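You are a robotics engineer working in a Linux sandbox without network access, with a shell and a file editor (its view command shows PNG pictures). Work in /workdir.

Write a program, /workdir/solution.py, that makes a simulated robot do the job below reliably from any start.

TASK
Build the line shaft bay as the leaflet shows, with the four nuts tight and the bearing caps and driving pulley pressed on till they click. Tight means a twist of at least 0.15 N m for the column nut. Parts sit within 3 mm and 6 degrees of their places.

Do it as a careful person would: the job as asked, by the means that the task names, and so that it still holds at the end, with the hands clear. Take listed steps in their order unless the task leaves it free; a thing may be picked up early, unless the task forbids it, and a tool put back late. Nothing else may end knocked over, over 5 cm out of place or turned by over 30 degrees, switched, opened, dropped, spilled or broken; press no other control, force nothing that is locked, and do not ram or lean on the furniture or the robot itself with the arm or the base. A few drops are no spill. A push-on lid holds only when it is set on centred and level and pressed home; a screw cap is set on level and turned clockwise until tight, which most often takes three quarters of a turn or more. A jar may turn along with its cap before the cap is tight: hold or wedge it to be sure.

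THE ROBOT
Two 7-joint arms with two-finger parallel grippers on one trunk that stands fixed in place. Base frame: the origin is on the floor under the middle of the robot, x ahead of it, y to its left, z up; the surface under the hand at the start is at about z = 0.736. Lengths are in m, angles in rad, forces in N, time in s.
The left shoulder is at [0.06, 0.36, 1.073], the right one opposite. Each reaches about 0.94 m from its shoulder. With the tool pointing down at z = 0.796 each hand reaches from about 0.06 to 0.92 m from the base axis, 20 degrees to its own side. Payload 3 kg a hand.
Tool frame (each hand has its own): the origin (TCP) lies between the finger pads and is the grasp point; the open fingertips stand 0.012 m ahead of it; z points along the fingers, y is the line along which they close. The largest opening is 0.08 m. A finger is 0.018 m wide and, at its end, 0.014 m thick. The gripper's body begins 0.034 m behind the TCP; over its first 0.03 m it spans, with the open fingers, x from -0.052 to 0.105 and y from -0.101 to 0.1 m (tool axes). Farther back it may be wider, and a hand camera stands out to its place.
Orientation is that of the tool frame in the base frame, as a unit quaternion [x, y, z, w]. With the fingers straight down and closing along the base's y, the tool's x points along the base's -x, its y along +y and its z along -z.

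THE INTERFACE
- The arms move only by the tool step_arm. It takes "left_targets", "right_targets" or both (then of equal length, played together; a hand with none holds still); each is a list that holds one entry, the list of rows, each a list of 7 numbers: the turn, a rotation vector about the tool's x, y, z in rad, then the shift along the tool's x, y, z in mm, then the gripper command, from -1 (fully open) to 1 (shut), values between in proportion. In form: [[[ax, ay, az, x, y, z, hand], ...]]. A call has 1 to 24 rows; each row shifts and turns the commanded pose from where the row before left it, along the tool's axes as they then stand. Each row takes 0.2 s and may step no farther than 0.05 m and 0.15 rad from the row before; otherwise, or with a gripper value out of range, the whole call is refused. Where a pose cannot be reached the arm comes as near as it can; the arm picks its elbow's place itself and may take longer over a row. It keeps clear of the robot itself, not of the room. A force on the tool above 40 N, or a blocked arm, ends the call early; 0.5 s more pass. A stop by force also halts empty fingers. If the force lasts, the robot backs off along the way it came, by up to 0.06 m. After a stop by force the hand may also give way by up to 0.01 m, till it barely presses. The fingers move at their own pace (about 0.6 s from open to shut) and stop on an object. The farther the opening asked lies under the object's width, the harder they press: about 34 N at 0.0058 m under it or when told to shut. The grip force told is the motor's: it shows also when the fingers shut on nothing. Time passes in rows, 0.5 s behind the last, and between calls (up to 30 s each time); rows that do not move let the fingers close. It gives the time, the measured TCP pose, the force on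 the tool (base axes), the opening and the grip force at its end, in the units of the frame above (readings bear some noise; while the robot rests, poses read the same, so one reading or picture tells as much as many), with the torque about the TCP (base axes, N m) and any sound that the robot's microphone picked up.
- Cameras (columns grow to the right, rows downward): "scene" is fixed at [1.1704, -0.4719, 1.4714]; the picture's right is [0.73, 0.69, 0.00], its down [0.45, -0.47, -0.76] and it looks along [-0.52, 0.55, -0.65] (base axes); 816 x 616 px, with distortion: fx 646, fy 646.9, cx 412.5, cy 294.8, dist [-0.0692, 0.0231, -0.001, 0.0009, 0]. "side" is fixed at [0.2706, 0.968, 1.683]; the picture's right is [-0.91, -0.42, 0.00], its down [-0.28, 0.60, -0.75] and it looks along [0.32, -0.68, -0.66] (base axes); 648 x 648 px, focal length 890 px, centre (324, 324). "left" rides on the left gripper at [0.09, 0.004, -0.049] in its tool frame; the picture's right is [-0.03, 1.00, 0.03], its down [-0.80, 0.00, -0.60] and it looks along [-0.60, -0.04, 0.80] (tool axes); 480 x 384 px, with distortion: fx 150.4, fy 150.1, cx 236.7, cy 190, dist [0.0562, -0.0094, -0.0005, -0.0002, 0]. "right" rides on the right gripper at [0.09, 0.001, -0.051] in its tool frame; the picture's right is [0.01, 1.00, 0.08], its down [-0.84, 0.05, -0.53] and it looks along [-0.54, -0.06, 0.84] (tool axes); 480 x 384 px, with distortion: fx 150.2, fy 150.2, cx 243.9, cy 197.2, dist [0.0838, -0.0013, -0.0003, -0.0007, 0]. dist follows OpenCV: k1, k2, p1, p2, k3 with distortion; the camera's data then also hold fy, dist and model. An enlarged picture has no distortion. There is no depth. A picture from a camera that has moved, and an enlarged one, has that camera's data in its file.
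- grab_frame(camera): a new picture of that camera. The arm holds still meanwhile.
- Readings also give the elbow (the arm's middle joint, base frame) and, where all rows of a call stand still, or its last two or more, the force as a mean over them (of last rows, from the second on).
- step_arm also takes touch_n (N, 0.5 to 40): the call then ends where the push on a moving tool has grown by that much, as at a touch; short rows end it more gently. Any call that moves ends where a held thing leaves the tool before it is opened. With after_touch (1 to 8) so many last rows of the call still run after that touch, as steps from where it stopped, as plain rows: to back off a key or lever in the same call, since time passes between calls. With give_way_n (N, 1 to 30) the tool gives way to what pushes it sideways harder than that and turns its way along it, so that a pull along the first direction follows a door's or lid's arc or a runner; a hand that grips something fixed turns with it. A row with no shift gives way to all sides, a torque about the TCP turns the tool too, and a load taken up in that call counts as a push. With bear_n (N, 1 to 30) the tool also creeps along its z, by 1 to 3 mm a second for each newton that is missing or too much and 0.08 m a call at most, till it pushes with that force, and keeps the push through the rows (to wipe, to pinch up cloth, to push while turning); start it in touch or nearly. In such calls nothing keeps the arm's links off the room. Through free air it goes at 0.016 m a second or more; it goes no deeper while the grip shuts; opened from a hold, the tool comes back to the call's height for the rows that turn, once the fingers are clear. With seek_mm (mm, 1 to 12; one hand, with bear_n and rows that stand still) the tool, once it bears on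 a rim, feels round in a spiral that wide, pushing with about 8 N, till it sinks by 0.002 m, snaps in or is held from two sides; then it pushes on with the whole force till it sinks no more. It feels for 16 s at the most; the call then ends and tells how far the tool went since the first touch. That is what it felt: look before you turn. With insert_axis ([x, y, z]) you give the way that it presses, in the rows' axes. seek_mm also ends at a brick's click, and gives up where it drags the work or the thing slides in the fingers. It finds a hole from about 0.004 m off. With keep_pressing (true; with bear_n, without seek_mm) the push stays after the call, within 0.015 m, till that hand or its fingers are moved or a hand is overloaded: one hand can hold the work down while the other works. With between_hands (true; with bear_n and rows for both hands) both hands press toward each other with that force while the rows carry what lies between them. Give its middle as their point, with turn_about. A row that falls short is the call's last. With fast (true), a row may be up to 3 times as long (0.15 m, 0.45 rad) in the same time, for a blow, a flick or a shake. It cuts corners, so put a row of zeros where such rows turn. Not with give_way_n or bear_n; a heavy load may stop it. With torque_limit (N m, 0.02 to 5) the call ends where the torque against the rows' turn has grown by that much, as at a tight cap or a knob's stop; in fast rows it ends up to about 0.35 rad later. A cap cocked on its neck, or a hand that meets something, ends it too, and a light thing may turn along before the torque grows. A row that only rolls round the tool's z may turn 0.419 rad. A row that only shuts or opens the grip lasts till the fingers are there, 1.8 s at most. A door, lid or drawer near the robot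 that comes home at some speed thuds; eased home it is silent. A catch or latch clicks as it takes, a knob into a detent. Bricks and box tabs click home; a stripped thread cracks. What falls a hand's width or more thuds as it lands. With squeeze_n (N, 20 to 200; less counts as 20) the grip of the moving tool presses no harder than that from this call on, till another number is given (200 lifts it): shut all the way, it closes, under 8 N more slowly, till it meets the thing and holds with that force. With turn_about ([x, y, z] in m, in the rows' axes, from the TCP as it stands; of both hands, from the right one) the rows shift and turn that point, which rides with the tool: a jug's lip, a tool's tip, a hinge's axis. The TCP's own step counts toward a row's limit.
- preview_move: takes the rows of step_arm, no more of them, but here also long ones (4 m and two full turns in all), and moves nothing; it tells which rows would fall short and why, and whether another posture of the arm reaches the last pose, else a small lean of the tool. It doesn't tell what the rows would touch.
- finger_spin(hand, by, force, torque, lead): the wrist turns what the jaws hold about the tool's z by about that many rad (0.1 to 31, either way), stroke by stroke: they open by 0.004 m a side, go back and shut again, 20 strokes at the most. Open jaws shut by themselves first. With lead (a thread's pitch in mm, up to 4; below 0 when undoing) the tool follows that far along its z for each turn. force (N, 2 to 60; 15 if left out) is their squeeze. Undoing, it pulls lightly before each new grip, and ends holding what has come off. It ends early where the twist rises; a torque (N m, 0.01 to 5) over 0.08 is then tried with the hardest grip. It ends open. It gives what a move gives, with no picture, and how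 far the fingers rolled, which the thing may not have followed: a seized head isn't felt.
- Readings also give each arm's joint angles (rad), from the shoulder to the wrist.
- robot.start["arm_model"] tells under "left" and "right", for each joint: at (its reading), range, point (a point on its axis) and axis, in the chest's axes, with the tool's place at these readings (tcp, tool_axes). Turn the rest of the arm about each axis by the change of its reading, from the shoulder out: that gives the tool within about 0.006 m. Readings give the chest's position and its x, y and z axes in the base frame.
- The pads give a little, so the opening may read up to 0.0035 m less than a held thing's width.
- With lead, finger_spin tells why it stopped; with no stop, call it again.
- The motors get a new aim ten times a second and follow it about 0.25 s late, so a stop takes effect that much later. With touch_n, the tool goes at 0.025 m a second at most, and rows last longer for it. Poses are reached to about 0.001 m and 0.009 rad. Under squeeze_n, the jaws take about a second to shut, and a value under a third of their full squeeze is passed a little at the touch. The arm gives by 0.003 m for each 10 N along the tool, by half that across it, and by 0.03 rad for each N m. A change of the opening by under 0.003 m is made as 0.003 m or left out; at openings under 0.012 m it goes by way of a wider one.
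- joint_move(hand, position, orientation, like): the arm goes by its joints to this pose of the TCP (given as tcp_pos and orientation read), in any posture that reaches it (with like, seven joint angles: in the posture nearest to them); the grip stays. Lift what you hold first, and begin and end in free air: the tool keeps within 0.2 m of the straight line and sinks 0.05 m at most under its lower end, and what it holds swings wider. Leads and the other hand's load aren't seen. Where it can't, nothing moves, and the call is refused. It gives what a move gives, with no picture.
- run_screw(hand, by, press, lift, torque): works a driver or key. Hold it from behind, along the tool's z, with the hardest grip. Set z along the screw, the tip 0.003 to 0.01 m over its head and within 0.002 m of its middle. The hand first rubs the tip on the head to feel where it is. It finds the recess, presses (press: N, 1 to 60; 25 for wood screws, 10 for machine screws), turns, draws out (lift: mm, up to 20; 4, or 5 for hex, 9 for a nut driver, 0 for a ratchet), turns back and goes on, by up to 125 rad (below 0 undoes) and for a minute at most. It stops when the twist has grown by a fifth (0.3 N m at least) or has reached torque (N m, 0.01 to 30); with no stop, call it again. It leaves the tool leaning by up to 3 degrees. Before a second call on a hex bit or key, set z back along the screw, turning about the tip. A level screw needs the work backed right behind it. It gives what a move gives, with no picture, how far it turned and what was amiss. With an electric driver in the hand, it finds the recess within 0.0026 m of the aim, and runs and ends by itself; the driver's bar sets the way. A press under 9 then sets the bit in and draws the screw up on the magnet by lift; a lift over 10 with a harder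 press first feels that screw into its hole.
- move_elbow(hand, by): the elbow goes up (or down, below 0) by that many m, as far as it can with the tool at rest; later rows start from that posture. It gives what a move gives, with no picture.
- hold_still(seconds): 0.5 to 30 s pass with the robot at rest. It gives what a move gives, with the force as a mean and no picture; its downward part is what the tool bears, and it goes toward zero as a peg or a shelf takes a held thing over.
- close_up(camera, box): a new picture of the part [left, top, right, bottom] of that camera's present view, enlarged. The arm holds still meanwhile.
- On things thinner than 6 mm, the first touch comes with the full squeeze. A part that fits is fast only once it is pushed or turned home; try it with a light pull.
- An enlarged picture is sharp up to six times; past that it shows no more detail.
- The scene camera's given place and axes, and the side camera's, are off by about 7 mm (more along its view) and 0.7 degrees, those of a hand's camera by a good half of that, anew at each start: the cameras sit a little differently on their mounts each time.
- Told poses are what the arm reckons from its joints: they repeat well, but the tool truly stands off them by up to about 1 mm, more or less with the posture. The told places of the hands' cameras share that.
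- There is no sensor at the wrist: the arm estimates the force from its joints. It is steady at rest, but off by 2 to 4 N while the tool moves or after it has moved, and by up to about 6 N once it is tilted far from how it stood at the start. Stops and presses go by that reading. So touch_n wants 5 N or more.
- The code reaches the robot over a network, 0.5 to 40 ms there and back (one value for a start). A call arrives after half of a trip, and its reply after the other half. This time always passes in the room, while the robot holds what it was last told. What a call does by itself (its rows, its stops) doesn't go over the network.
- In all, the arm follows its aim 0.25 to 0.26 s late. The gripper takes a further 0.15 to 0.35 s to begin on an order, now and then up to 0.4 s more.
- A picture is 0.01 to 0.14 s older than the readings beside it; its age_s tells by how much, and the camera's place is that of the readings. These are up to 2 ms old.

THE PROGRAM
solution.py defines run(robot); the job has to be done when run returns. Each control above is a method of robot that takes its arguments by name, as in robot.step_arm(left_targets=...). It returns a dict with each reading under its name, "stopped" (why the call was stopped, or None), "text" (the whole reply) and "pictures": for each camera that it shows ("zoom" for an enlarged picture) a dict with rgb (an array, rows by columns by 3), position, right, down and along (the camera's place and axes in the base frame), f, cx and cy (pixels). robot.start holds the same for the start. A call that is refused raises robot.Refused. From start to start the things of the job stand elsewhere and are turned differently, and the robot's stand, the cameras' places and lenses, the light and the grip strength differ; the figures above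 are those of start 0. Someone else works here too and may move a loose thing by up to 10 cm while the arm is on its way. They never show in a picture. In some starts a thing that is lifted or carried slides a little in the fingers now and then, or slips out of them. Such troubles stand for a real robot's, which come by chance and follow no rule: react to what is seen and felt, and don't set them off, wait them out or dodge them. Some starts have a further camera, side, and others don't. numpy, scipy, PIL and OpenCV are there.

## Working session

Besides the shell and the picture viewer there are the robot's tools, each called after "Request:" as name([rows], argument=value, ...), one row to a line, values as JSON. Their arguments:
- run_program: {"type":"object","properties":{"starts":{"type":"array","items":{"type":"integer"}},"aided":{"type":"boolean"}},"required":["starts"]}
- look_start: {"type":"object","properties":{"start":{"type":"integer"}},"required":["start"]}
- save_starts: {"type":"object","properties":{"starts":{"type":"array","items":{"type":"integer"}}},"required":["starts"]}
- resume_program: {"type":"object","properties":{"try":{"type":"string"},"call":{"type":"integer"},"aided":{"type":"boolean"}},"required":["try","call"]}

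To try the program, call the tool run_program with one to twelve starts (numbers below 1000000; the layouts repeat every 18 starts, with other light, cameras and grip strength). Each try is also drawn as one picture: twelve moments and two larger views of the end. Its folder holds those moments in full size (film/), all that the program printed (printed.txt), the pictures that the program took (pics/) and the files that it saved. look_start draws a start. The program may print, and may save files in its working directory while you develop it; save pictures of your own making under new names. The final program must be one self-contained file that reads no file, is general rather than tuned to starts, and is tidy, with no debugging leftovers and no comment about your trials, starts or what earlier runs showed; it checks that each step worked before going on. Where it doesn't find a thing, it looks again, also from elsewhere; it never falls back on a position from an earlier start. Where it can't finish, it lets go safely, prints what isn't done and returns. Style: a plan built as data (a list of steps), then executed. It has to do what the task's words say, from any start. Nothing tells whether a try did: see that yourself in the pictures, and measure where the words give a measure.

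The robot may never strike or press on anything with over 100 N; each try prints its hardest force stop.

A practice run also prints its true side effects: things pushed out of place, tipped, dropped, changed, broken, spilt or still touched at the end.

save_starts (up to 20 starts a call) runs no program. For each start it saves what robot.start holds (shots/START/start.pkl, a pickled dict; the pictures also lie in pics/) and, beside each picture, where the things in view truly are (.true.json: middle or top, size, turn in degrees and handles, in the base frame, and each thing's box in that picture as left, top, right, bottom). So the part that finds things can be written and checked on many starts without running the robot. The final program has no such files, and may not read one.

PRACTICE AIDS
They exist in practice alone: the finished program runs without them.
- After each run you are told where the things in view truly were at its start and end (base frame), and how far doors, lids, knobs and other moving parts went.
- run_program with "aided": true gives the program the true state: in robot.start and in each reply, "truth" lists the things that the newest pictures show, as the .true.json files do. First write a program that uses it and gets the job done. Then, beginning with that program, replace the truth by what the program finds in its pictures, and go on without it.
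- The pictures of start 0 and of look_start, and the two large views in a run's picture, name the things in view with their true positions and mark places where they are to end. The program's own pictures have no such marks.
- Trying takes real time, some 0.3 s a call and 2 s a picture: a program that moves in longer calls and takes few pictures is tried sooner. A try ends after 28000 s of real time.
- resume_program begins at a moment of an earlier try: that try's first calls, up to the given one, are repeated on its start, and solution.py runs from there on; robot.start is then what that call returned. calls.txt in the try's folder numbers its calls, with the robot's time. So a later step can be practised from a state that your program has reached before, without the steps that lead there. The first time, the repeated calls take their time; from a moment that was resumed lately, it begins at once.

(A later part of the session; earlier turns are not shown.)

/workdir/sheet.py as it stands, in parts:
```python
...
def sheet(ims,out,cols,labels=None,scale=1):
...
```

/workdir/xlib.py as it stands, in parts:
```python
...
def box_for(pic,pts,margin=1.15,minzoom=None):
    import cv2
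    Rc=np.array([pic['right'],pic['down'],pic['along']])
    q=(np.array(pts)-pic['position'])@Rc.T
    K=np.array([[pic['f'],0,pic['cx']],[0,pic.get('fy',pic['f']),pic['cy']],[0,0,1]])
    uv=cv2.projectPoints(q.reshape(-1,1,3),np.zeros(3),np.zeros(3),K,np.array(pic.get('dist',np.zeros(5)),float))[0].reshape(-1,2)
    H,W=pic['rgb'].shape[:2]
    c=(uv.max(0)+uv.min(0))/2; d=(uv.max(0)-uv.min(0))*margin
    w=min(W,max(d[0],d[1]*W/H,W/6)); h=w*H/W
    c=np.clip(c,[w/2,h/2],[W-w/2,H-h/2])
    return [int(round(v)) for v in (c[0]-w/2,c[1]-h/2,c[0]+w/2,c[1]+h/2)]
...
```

View /workdir/v/a.png

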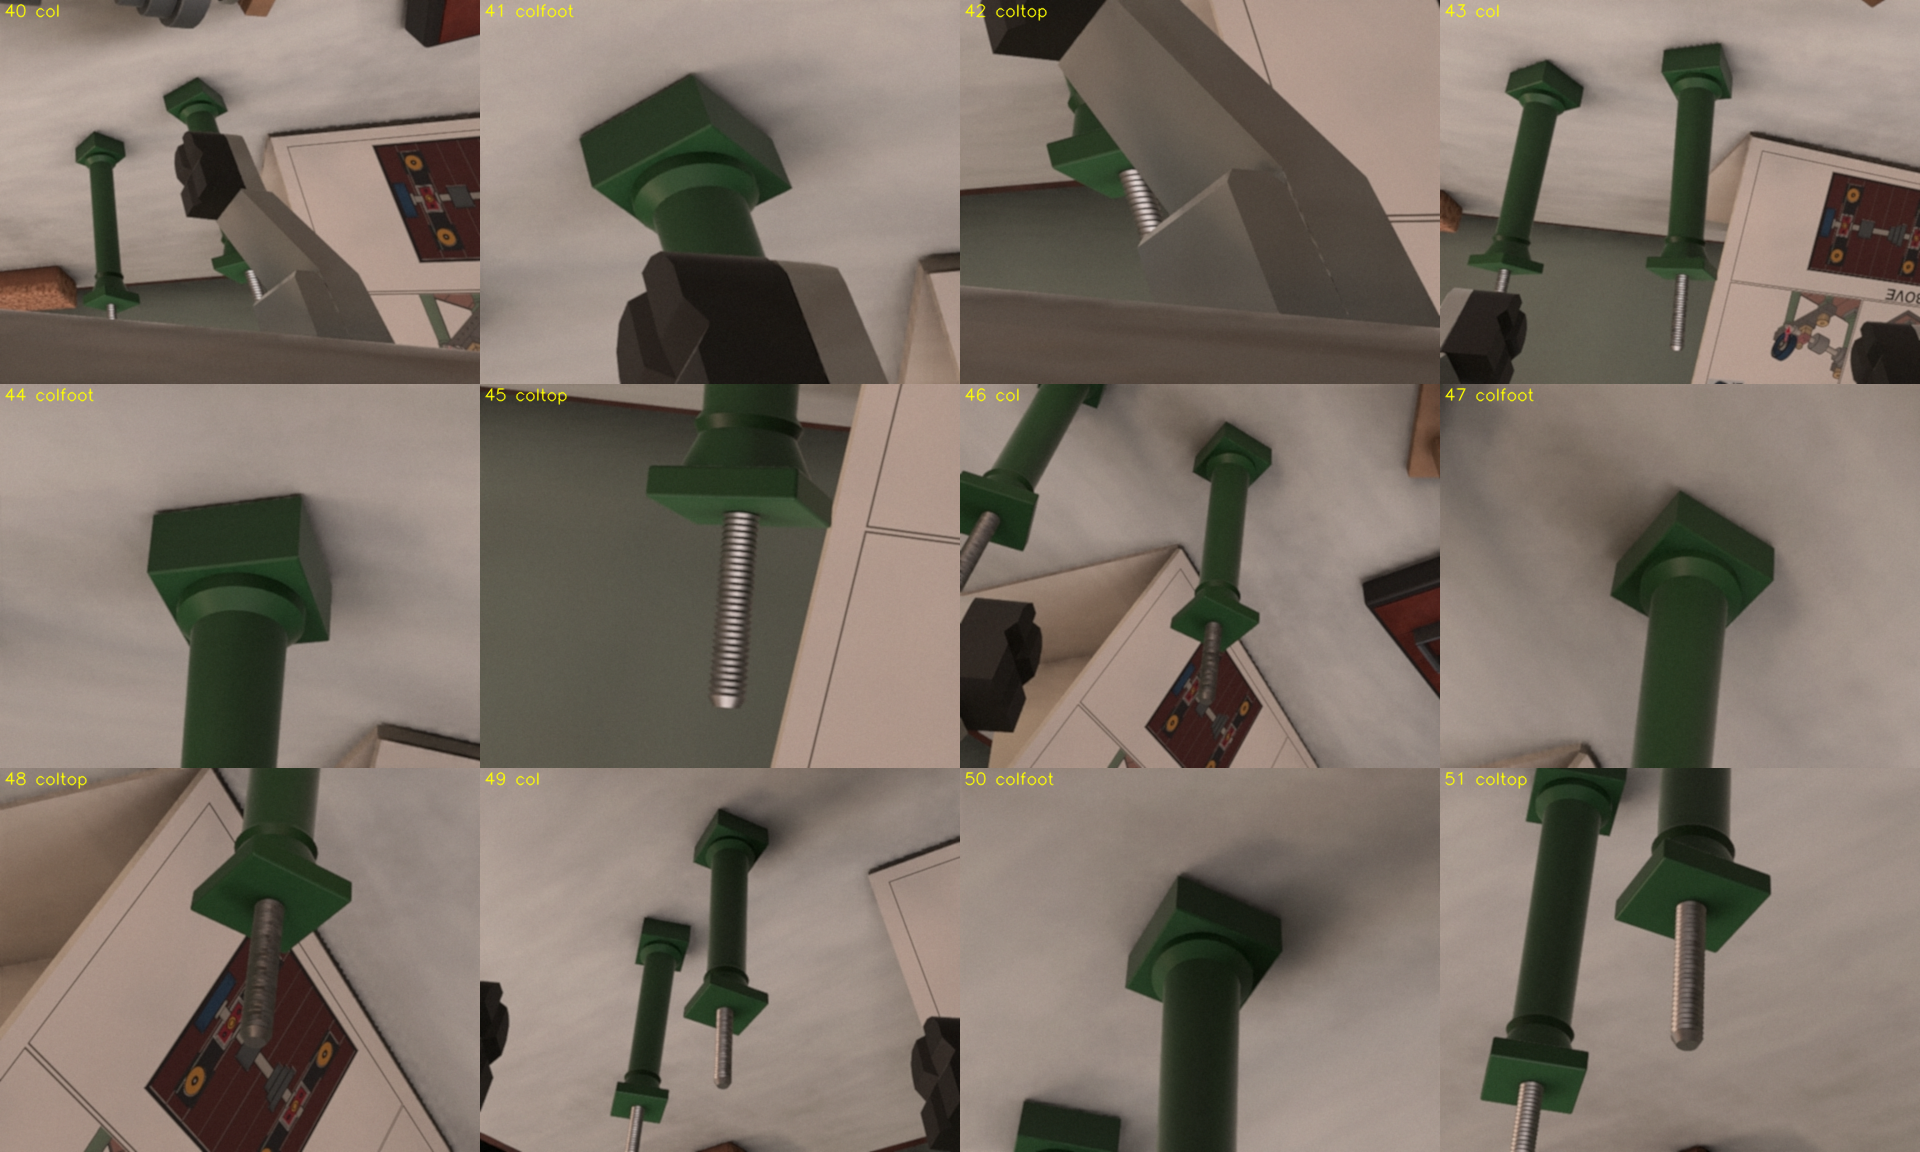

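View /workdir/v/b.png

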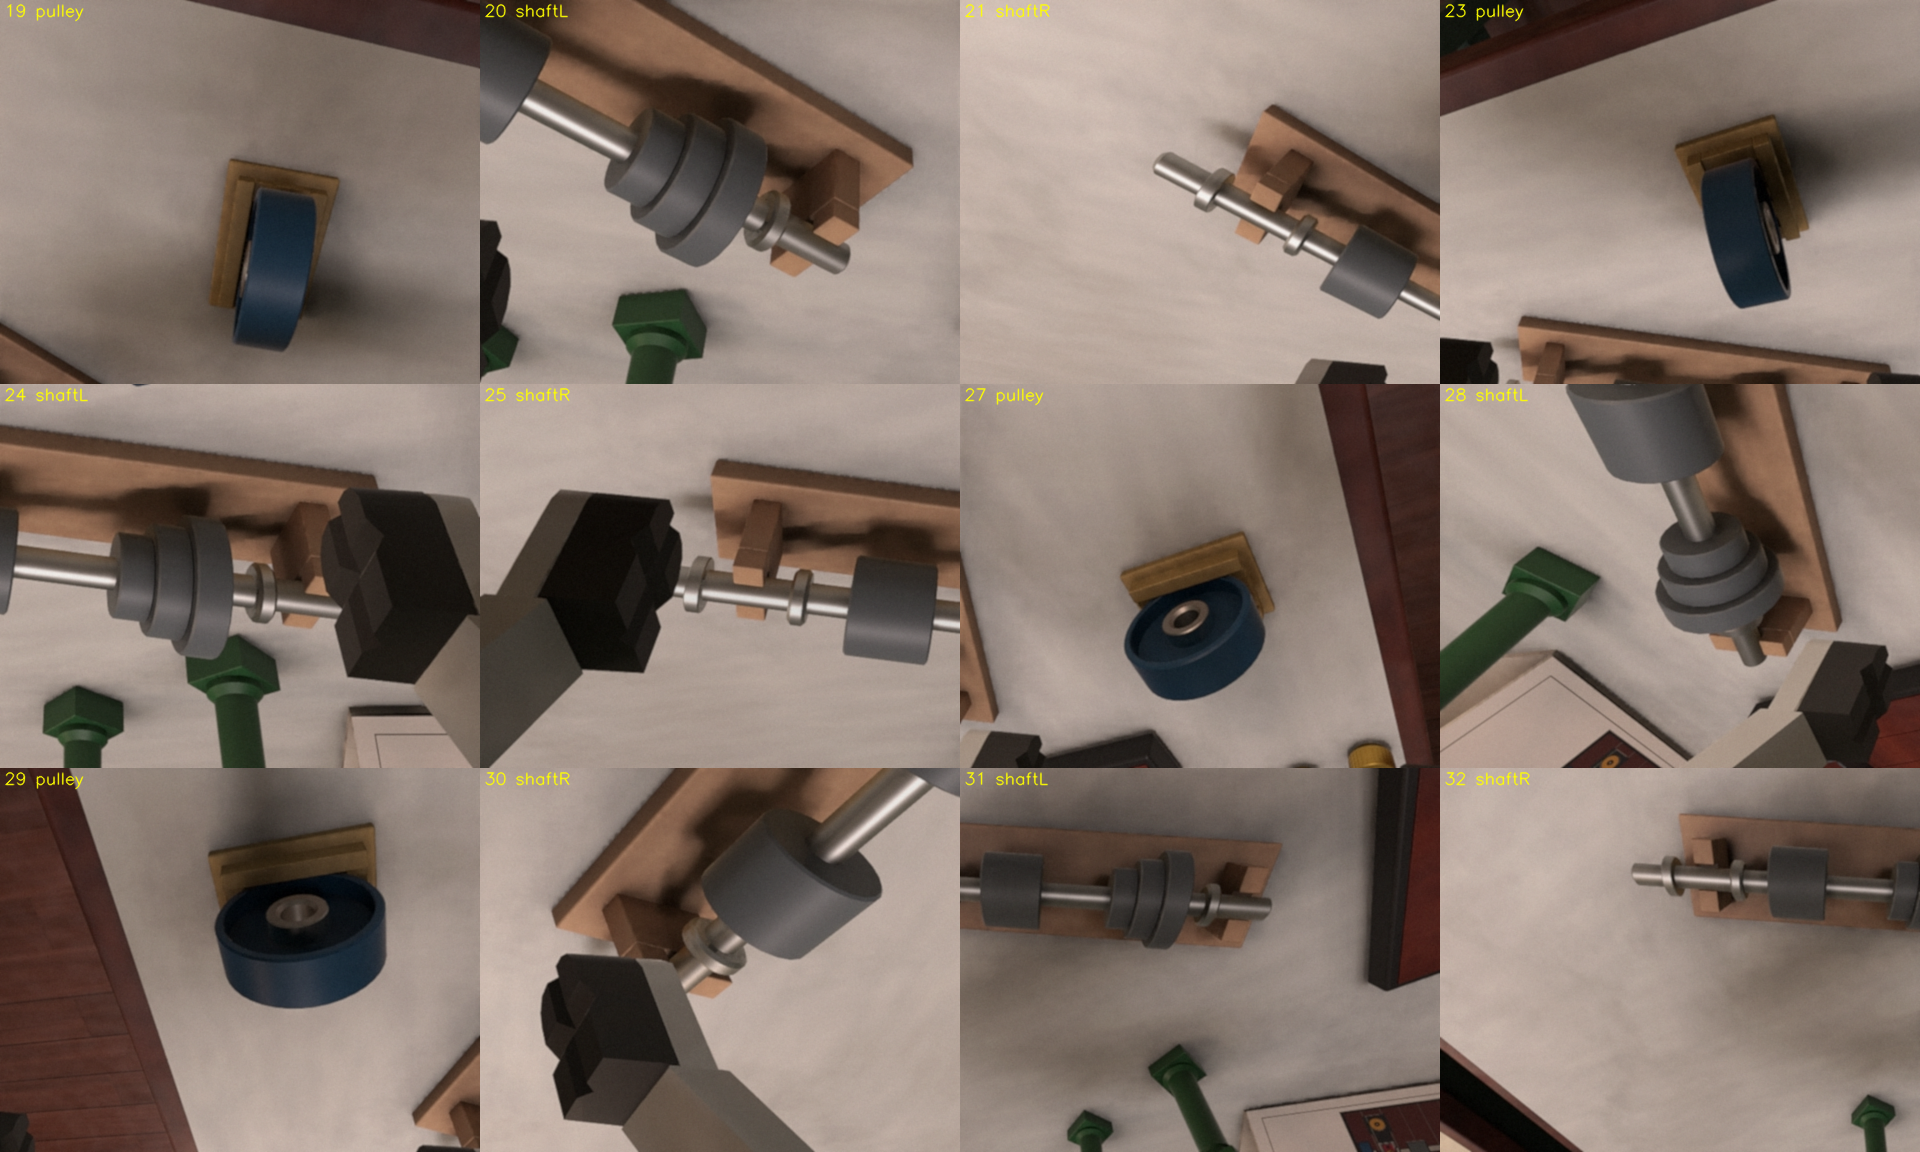

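View /workdir/v/c.png

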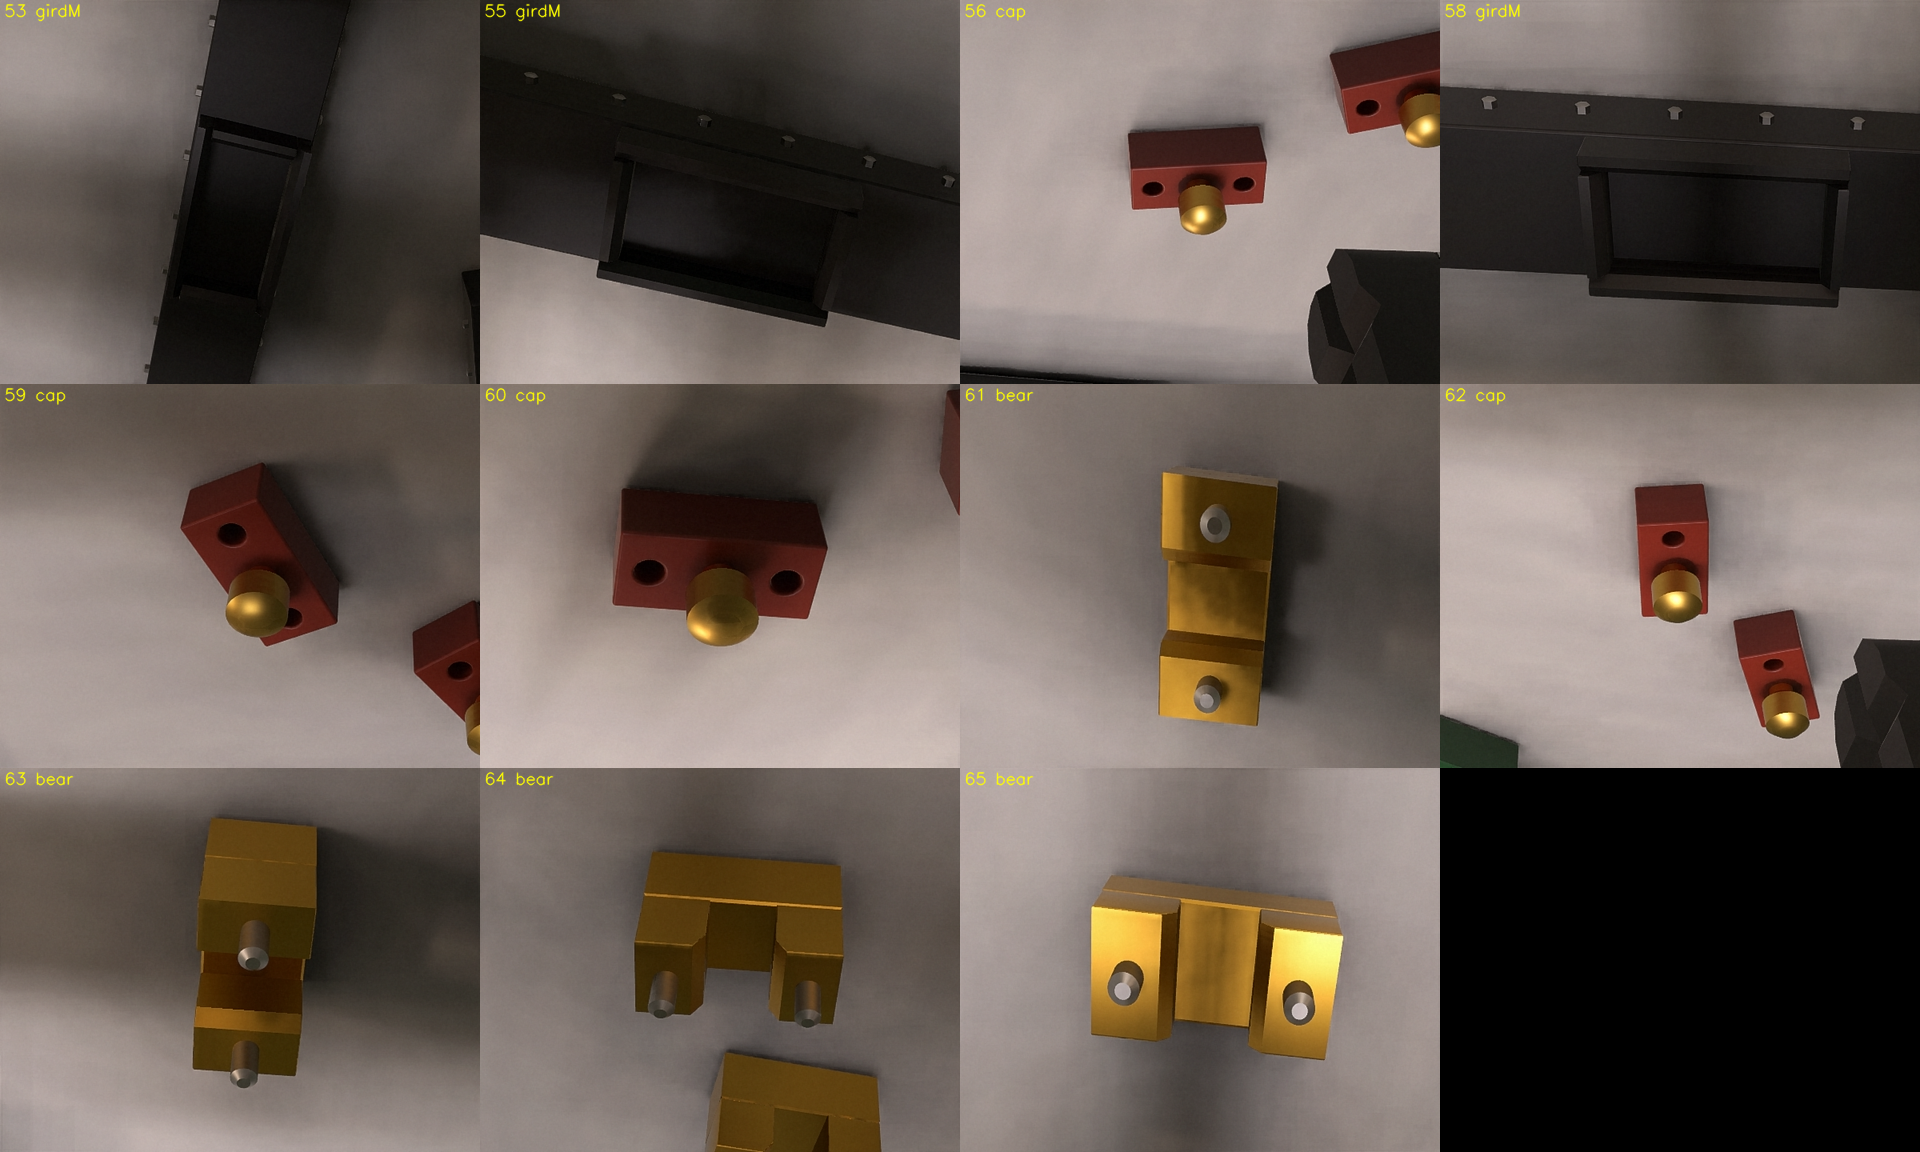

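```bash
cd /workdir; cat > gfit.py <<'E'
"""dev: geometry fitting with free parameters (mm)"""
import numpy as np, cv2
from scipy.spatial.transform import Rotation as Rot
def box(x0,x1,y0,y1,z0,z1): return ('box',np.array([x0,y0,z0],float),np.array([x1,y1,z1],float))
def cbox(sx,sy,z0,z1,x=0,y=0): return box(x-sx/2,x+sx/2,y-sy/2,y+sy/2,z0,z1)
def rod(ax,a0,a1,d,u=0,v=0): return ('rod',ax,a0,a1,d/2,u,v)
def ring(ax,a,d,u=0,v=0): return ('ring',ax,a,d/2,u,v)
def line(p,q): return ('line',np.array(p,float),np.array(q,float))
def place(ax,a,u,v):
    o=np.zeros(np.broadcast(a,u,v).shape+(3,)); o[...,ax]=a;o[...,(ax+1)%3]=u;o[...,(ax+2)%3]=v; return o
def edges(prims,eye,n=12):
    P=[];T=[];s=(np.arange(n)+.7)/(n+.4)
    def seg(p,q): P.append(p+(q-p)*s[:,None]);T.append(np.tile((q-p)/np.linalg.norm(q-p),(n,1)))
    def circ(ax,a,r,u,v):
        t=np.arange(3*n)*2*np.pi/(3*n);P.append(place(ax,a,u+r*np.cos(t),v+r*np.sin(t)));T.append(place(ax,0,-np.sin(t),np.cos(t)))
    for p in prims:
        if p[0]=='box':
            for ax in range(3):
                for u in (p[1],p[2]):
                    for v in (p[1],p[2]):
                        seg(place(ax,p[1][ax],u[(ax+1)%3],v[(ax+2)%3]),place(ax,p[2][ax],u[(ax+1)%3],v[(ax+2)%3]))
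        elif p[0]=='rod':
            _,ax,a0,a1,r,u,v=p;circ(ax,a0,r,u,v);circ(ax,a1,r,u,v)
            e=np.array([eye[(ax+1)%3]-u,eye[(ax+2)%3]-v]);b=np.arctan2(e[1],e[0]);w=np.arccos(min(1,r/np.linalg.norm(e)))
            for t in (b+w,b-w): seg(place(ax,a0,u+r*np.cos(t),v+r*np.sin(t)),place(ax,a1,u+r*np.cos(t),v+r*np.sin(t)))
        elif p[0]=='ring': circ(*p[1:])
        else: seg(p[1],p[2])
    return np.vstack(P),np.vstack(T)
def hidden(prims,P,eye,eps=0.15):
    D=eye-P;D[np.abs(D)<1e-9]=1e-9;H=np.zeros(len(P),bool)
    for p in prims:
        if p[0]=='box':
            a=(p[1]+eps-P)/D;b=(p[2]-eps-P)/D
            H|=np.maximum(np.minimum(a,b).max(1),0)<np.minimum(np.maximum(a,b).min(1),1)
        elif p[0]=='rod':
            _,ax,a0,a1,r,u,v=p;ix=[(ax+1)%3,(ax+2)%3]
            o=P[:,ix]-[u,v];d=D[:,ix];A=(d*d).sum(1);B=(o*d).sum(1);q=B*B-A*((o*o).sum(1)-(r-eps)**2);sq=np.sqrt(np.maximum(q,0))
            a=(a0+eps-P[:,ax])/D[:,ax];b=(a1-eps-P[:,ax])/D[:,ax]
            H|=(q>0)&(np.maximum(np.maximum((-B-sq)/A,np.minimum(a,b)),0)<np.minimum(np.minimum((-B+sq)/A,np.maximum(a,b)),1))
    return H
class V:
    def __init__(s,pic,tag=None):
        s.C=np.array(pic['position'])*1000;s.R=Rot.from_matrix(np.array([pic['right'],pic['down'],pic['along']]).T).as_matrix()
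        s.f=pic['f'];s.c=np.array([pic['cx'],pic['cy']]);s.rgb=pic['rgb'];s.img=cv2.GaussianBlur(pic['rgb'].astype(np.float32),(0,0),0.8);s.tag=tag
    def cam(s,d): return s.C+s.R@d[:3],s.R@Rot.from_rotvec(np.radians(d[3:6])).as_matrix()
    def proj(s,P,d):
        C,R=s.cam(d);q=(P-C)@R;return q[:,:2]/q[:,2:]*s.f+s.c
def search(img,uv,n,r):
    k=np.arange(-r-2,r+3);t=np.c_[-n[:,1],n[:,0]];prof=0
    for o in (-2,-1,0,1,2):
        g=(uv+t*o)[:,None]+n[:,None]*k[None,:,None]
        prof=prof+cv2.remap(img,g[...,0].astype(np.float32),g[...,1].astype(np.float32),cv2.INTER_LINEAR,borderMode=cv2.BORDER_REPLICATE)/5
    G=np.linalg.norm(prof[:,2:]-prof[:,:-2],axis=2)/2
    m=G[:,1:-1];pk=(m>=G[:,:-2])&(m>G[:,2:]);kk=k[2:-2]
    sc=pk*m/(m+6)*np.exp(-.5*(kk/(0.7*r))**2);j=sc.argmax(1);i=np.arange(len(j))
    a,b,c=G[i,j],G[i,j+1],G[i,j+2];off=kk[j]+np.clip(.5*(a-c)/np.minimum(a-2*b+c,-1e-6),-.5,.5)
    return off,np.where(pk[i,j],b*b/(b*b+16),0)*(b>1.5)
def pose(p): return Rot.from_euler('xyz',[p.get('rx',0),p.get('ry',0),p['yaw']],degrees=True).as_matrix(),np.array([p['x'],p['y'],p['z']])
def delta(p,v,i):
    return np.array([p.get(f'{v.tag}{k}',0)+p.get(f'v{i}_{k}',0) for k in range(6)],float)
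def pts(model,p,v,i,n):
    R,t=pose(p);d=delta(p,v,i);eye=R.T@(v.cam(d)[0]-t);pr=model(p);P,T=edges(pr,eye,n)
    return pr,eye,P,v.proj(P@R.T+t,d),v.proj((P+T*.1)@R.T+t,d)
def fit(model,p,free,views,rs=(16,12,8,6,4,3,3,2,2),n=12,prior={}):
    p=dict(p)
    for k in free: p.setdefault(k,0.)
    for r in rs:
        J=[];E=[];W=[]
        for i,v in enumerate(views):
            pr,eye,P,uv,uv2=pts(model,p,v,i,n);t=uv2-uv;t/=np.linalg.norm(t,axis=1)[:,None]+1e-12;nn=np.c_[t[:,1],-t[:,0]]
            H,Wd=v.img.shape[:2];ok=~hidden(pr,P,eye)&(uv[:,0]>3)&(uv[:,0]<Wd-4)&(uv[:,1]>3)&(uv[:,1]<H-4)
            if ok.sum()<3: continue
            off,w=search(v.img,uv[ok],nn[ok],r);j=np.zeros((ok.sum(),len(free)))
            for a,k in enumerate(free):
                if k[0]=='v' and '_' in k and not k.startswith(f'v{i}_'): continue
                q=dict(p);q[k]+=.01;j[:,a]=((pts(model,q,v,i,n)[3]-uv)*nn).sum(1)[ok]/.01
            J.append(j);E.append(off);W.append(w)
        J=np.vstack(J);E=np.concatenate(E);W=np.concatenate(W);x=np.zeros(len(free))
        L=np.array([1/prior.get(k,(0,1e3))[1]**2 for k in free]);e0=np.array([prior.get(k,(p[k],))[0]-p[k] for k in free])
        for it in range(6):
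            w=W/(1+((E-J@x)/max(0.5,r/5))**2)*0.2;A=(J.T*w)@J+np.diag(L);x=np.linalg.solve(A+np.eye(len(free))*.05,(J.T*w)@E+L*e0)
        for a,k in enumerate(free): p[k]+=x[a]
    sd=np.sqrt(np.diag(np.linalg.inv(A)));res=E-J@x
    print('inl',round((W*(np.abs(res)<1)).sum()/len(W),2),'med',round(np.median(np.abs(res[W>.5])),2),' '.join(f'{k}={p[k]:.2f}'+(f'(±{s:.1f})' if s>.15 else '') for k,s in zip(free,sd) if not(k[0]=='v' and '_' in k)))
    return p
def draw(model,p,views,scale=1,n=12):
    o=[]
    for i,v in enumerate(views):
        pr,eye,P,uv,_=pts(model,p,v,i,n);im=cv2.resize((255*(v.rgb/255.)**.7).astype(np.uint8),None,fx=scale,fy=scale,interpolation=cv2.INTER_CUBIC)
        for u in uv[~hidden(pr,P,eye)]:
            if np.abs(u).max()<5000: cv2.circle(im,tuple(int(a) for a in ((u+.5)*scale-.5)*16),16,(0,255,255),-1,cv2.LINE_AA,4)
        o.append(im)
    return o
def viewfree(views,sig=0.6):
    f=[f'v{i}_{k}' for i in range(len(views)) for k in range(3)];return f,{k:(0,sig) for k in f}
E
cat > g1.py <<'E'
import pickle;from gfit import *;from sheet import sheet
D=pickle.load(open('geo14.pkl','rb'))
def floor(p):
    o=[cbox(p['L'],p['W'],0,p['h'])]
    for x in (p['x1'],p['x2']):
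        for y in (-p['y1'],p['y1']):
            a=p['so']/2;b=p['si']/2
            o+=[box(x-a,x+a,y-a,y-b,p['h'],p['h2']),box(x-a,x+a,y+b,y+a,p['h'],p['h2']),box(x-a,x-b,y-a,y+a,p['h'],p['h2']),box(x+b,x+a,y-a,y+a,p['h'],p['h2'])]
    return o
if __name__=='__main__':
    vs=[V(d[2],'R') for d in D if d[0]=='floor']
    p=dict(x=759,y=-131,z=741,yaw=-94,L=250,W=176,h=20,h2=30,x1=-85,x2=65,y1=55,so=36,si=30)
    cam=[f'R{k}' for k in range(6)]
    fl=lambda p:floor(p)[:1]
    p=fit(fl,p,['x','y','yaw','h']+cam,vs,n=30,prior={k:(0,4 if i<3 else .4) for i,k in enumerate(cam)})
    sheet(draw(floor,p,vs[:6],n=8),'v/a.png',3,scale=1.3)
E
python3 g1.py
```

```text
inl 0.84 med 0.2 x=759.63(±0.2) y=-131.08(±0.2) yaw=-94.22 h=15.14(±0.5) R0=-1.65(±0.7) R1=-3.84(±0.6) R2=-12.49(±0.4) R3=0.10 R4=0.18 R5=0.15
```

View /workdir/v/a.png

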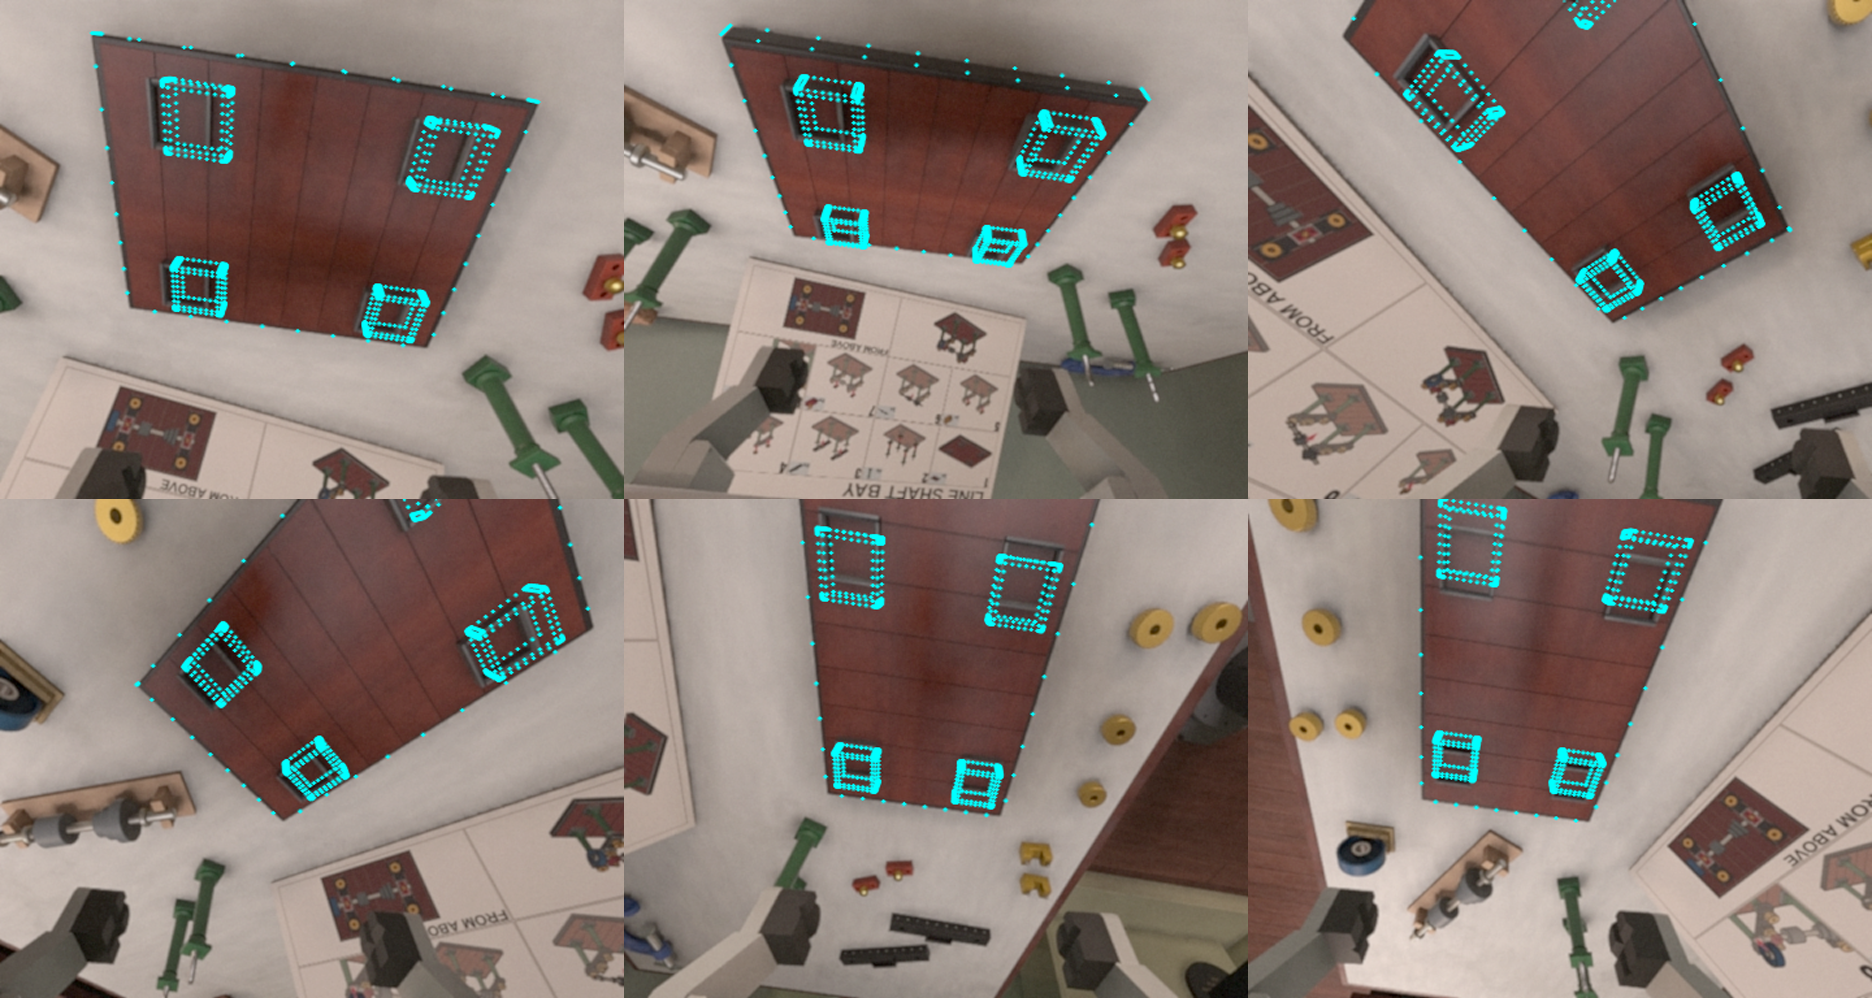

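```bash
cd /workdir; cat > g2.py <<'E'
from g1 import *
vs=[V(d[2],'R') for d in D if d[0]=='floor'];ss=[V(d[2],'R') for d in D if d[0]=='sock']
p=dict(x=759.6,y=-131,z=741,yaw=-94.2,L=250,W=176,h=15,h2=24,x1=-75,x2=75,y1=55,so=36,si=30,R0=-1.65,R1=-3.84,R2=-12.5,R3=.1,R4=.18,R5=.15)
cam=[f'R{k}' for k in range(6)]
vf,pr=viewfree(vs,0.5)
p=fit(floor,p,['x','y','z','yaw','h','h2','x1','x2','y1','so','si','W']+cam+vf,vs,rs=(6,4,3,3,2,2),n=14,prior=pr)
print(np.round([[p[f'v{i}_{k}'] for k in range(3)] for i in range(len(vs))],2))
pickle.dump(p,open('p_floor.pkl','wb'))
q={k:v for k,v in p.items() if not(k[0]=='v' and '_' in k)}
vf,pr=viewfree(ss,0.5)
q=fit(floor,q,['h','h2','so','si']+vf,ss,rs=(6,4,3,3,2,2),n=8,prior=pr)
sheet([(255*(v.rgb/255.)**.6).astype(np.uint8) for v in ss[-3:]]+draw(floor,q,ss,n=8)[-3:],'v/a.png',3,scale=1.3)
E
python3 g2.py
```

```text
inl 0.55 med 0.49 x=759.94(±0.3) y=-130.86(±0.3) z=740.44(±1.5) yaw=-94.08 h=17.66(±1.1) h2=27.08(±1.1) x1=-76.04(±0.2) x2=75.44(±0.2) y1=55.53 so=35.03 si=35.25 W=176.94(±0.5) R0=-2.07(±0.4) R1=-3.54(±0.8) R2=-13.73(±0.9) R3=0.11 R4=0.29 R5=0.04
[[ 0.13  0.26  0.24]
 [ 0.21 -0.18 -0.32]
 [ 0.28  0.25  0.82]
 [-0.26  0.28 -0.01]
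 [-0.31 -0.42 -0.58]
 [-0.09  0.34 -0.37]
 [ 0.04 -0.53  0.22]]
inl 0.44 med 0.29 h=17.82(±0.3) h2=27.41(±0.2) so=35.18 si=35.26
```

View /workdir/v/a.png

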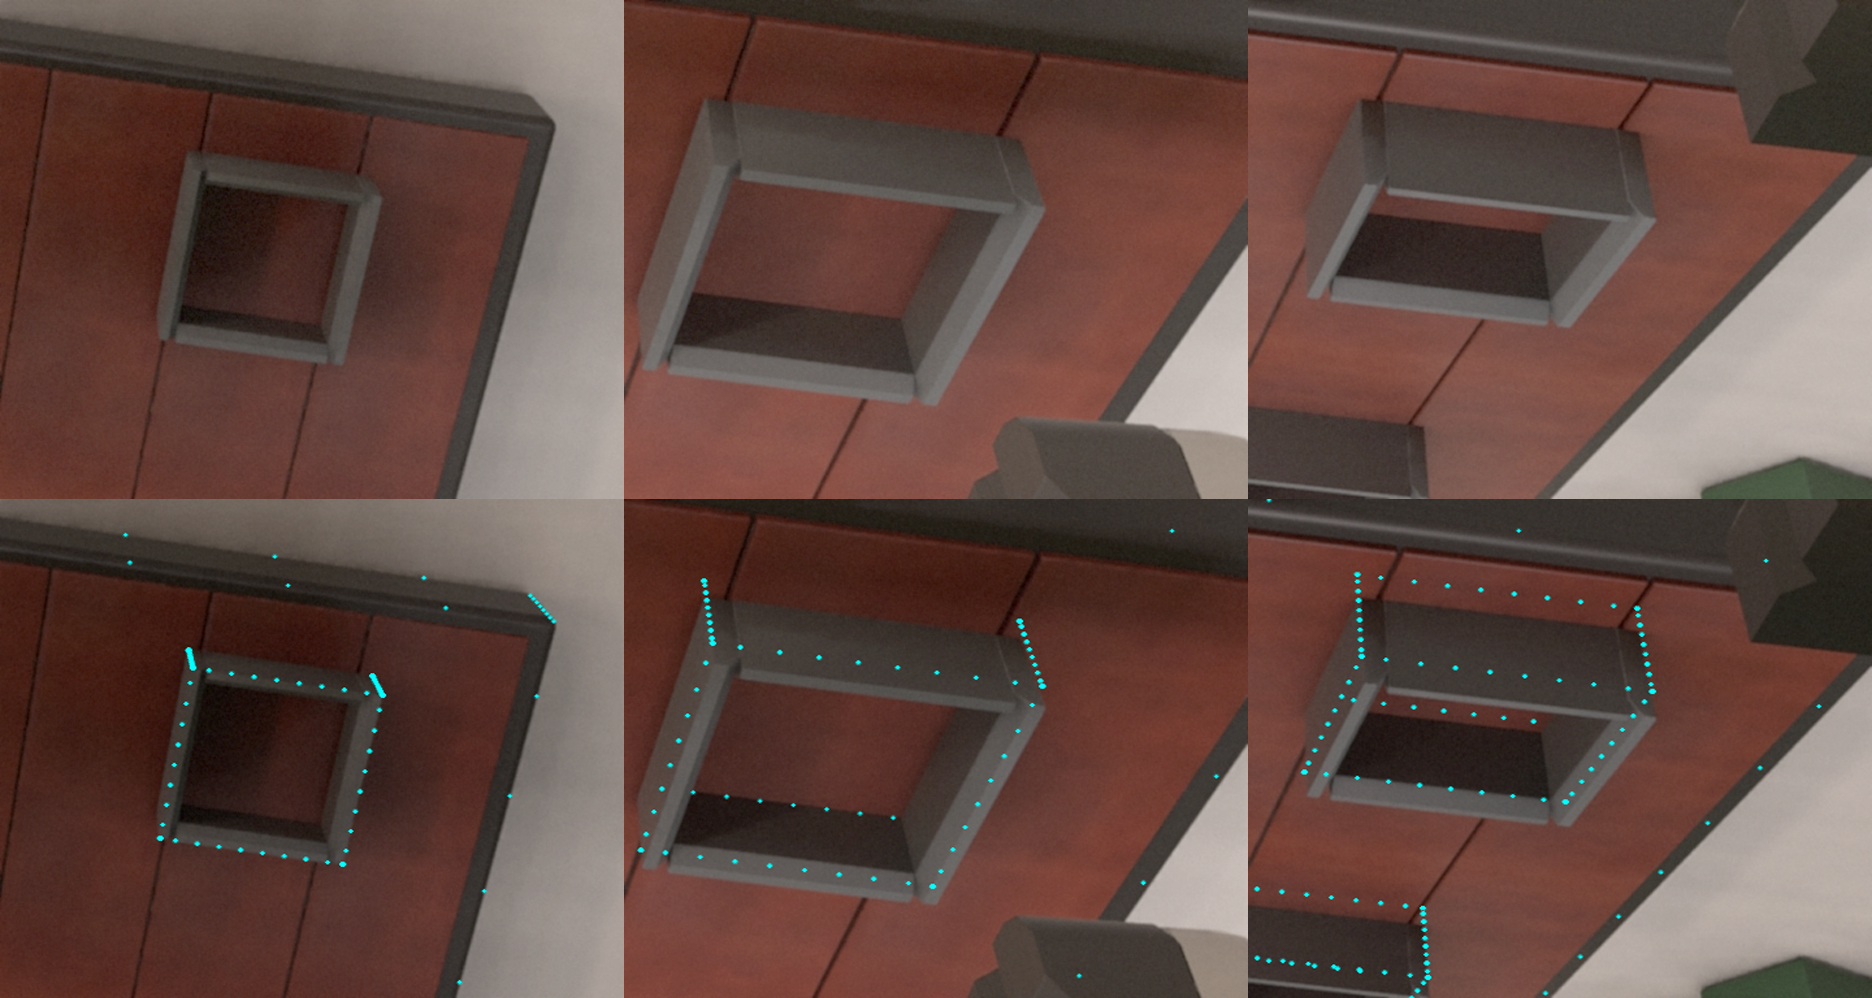

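```bash
cd /workdir; cat > g2.py <<'E'
from g1 import *
import gfit
def rect(sx,sy,z,x=0,y=0):
    c=[(x-sx/2,y-sy/2,z),(x+sx/2,y-sy/2,z),(x+sx/2,y+sy/2,z),(x-sx/2,y+sy/2,z)]
    return [line(c[i],c[(i+1)%4]) for i in range(4)]
def floor2(p):
    o=rect(p['PL'],p['PW'],p['h'])
    for x in (-p['x2'],p['x2']):
        for y in (-p['y1'],p['y1']):
            a=p['so']/2;b=p['si']/2
            o+=[box(x-a,x+a,y-a,y-b,p['h'],p['h2']),box(x-a,x+a,y+b,y+a,p['h'],p['h2']),box(x-a,x-b,y-a,y+a,p['h'],p['h2']),box(x+b,x+a,y-a,y+a,p['h'],p['h2'])]
    return o
if __name__=='__main__':
  vs=[V(d[2],'R') for d in D if d[0]=='floor'];ss=[V(d[2],'R') for d in D if d[0]=='sock']
  for v in vs+ss:
    r=v.rgb.astype(np.float32); v.img=cv2.GaussianBlur(np.clip((r[...,0]-r[...,1])/(r.sum(2)+30)*600,30,130),(0,0),.8)[...,None].repeat(3,2)
  p=dict(x=759.6,y=-131,z=741,yaw=-94.2,PL=243,PW=169,h=20,h2=29,x2=75,y1=55,so=35,si=29.5,R0=-1.65,R1=-3.84,R2=-10,R3=.1,R4=.18,R5=.15)
  cam=[f'R{k}' for k in range(6)]
  vf,pr=viewfree(vs+ss,0.5)
  p=fit(lambda p:floor2(p)[:4],p,['x','y','yaw','h','PL','PW']+cam,vs,rs=(8,6,4,3),n=40)
  p['h2']=p['h']+9
  p=fit(floor2,p,['x','y','yaw','h','h2','x2','y1','so','si','PL','PW']+cam+vf,vs+ss,rs=(8,6,4,3,3,2,2),n=8,prior=pr)
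  print(np.round([[p[f'v{i}_{k}'] for k in range(3)] for i in range(len(vs+ss))],1).tolist())
  pickle.dump(p,open('p_floor.pkl','wb'))
  sheet(draw(floor2,p,vs+ss,n=8)[-3:],'v/a.png',3,scale=1.3)
E
python3 g2.py
```

```text
inl 0.96 med 0.21 x=759.69(±0.2) y=-131.04(±0.2) yaw=-94.17 h=17.90(±0.8) PL=241.42(±0.6) PW=169.24(±0.4) R0=-2.18(±0.7) R1=-3.10(±0.8) R2=-12.97(±0.4) R3=0.16 R4=0.26 R5=0.17
inl 0.56 med 0.58 x=759.60(±0.2) y=-131.35(±0.2) yaw=-94.25 h=19.99(±0.9) h2=28.09(±0.9) x2=75.45 y1=55.25 so=35.30 si=28.61 PL=239.65(±0.5) PW=168.64(±0.5) R0=-2.21(±0.4) R1=-3.59(±0.6) R2=-13.31(±0.6) R3=0.04 R4=0.23 R5=0.21
[[-0.1, -0.1, -0.0], [0.1, -0.3, 0.0], [0.0, -0.0, 0.1], [-0.1, 0.0, 0.4], [0.0, -0.3, -0.1], [0.1, 0.2, 0.2], [0.1, -0.1, 0.1], [0.1, -0.1, -0.1], [0.3, 0.2, -0.1], [-0.0, 0.1, -0.1], [-0.1, -0.1, 0.1], [-0.4, 0.4, 0.0], [0.1, -0.0, -0.2], [-0.0, -0.1, 0.1], [-0.1, 0.2, -0.1], [0.1, 0.0, -0.2]]
```

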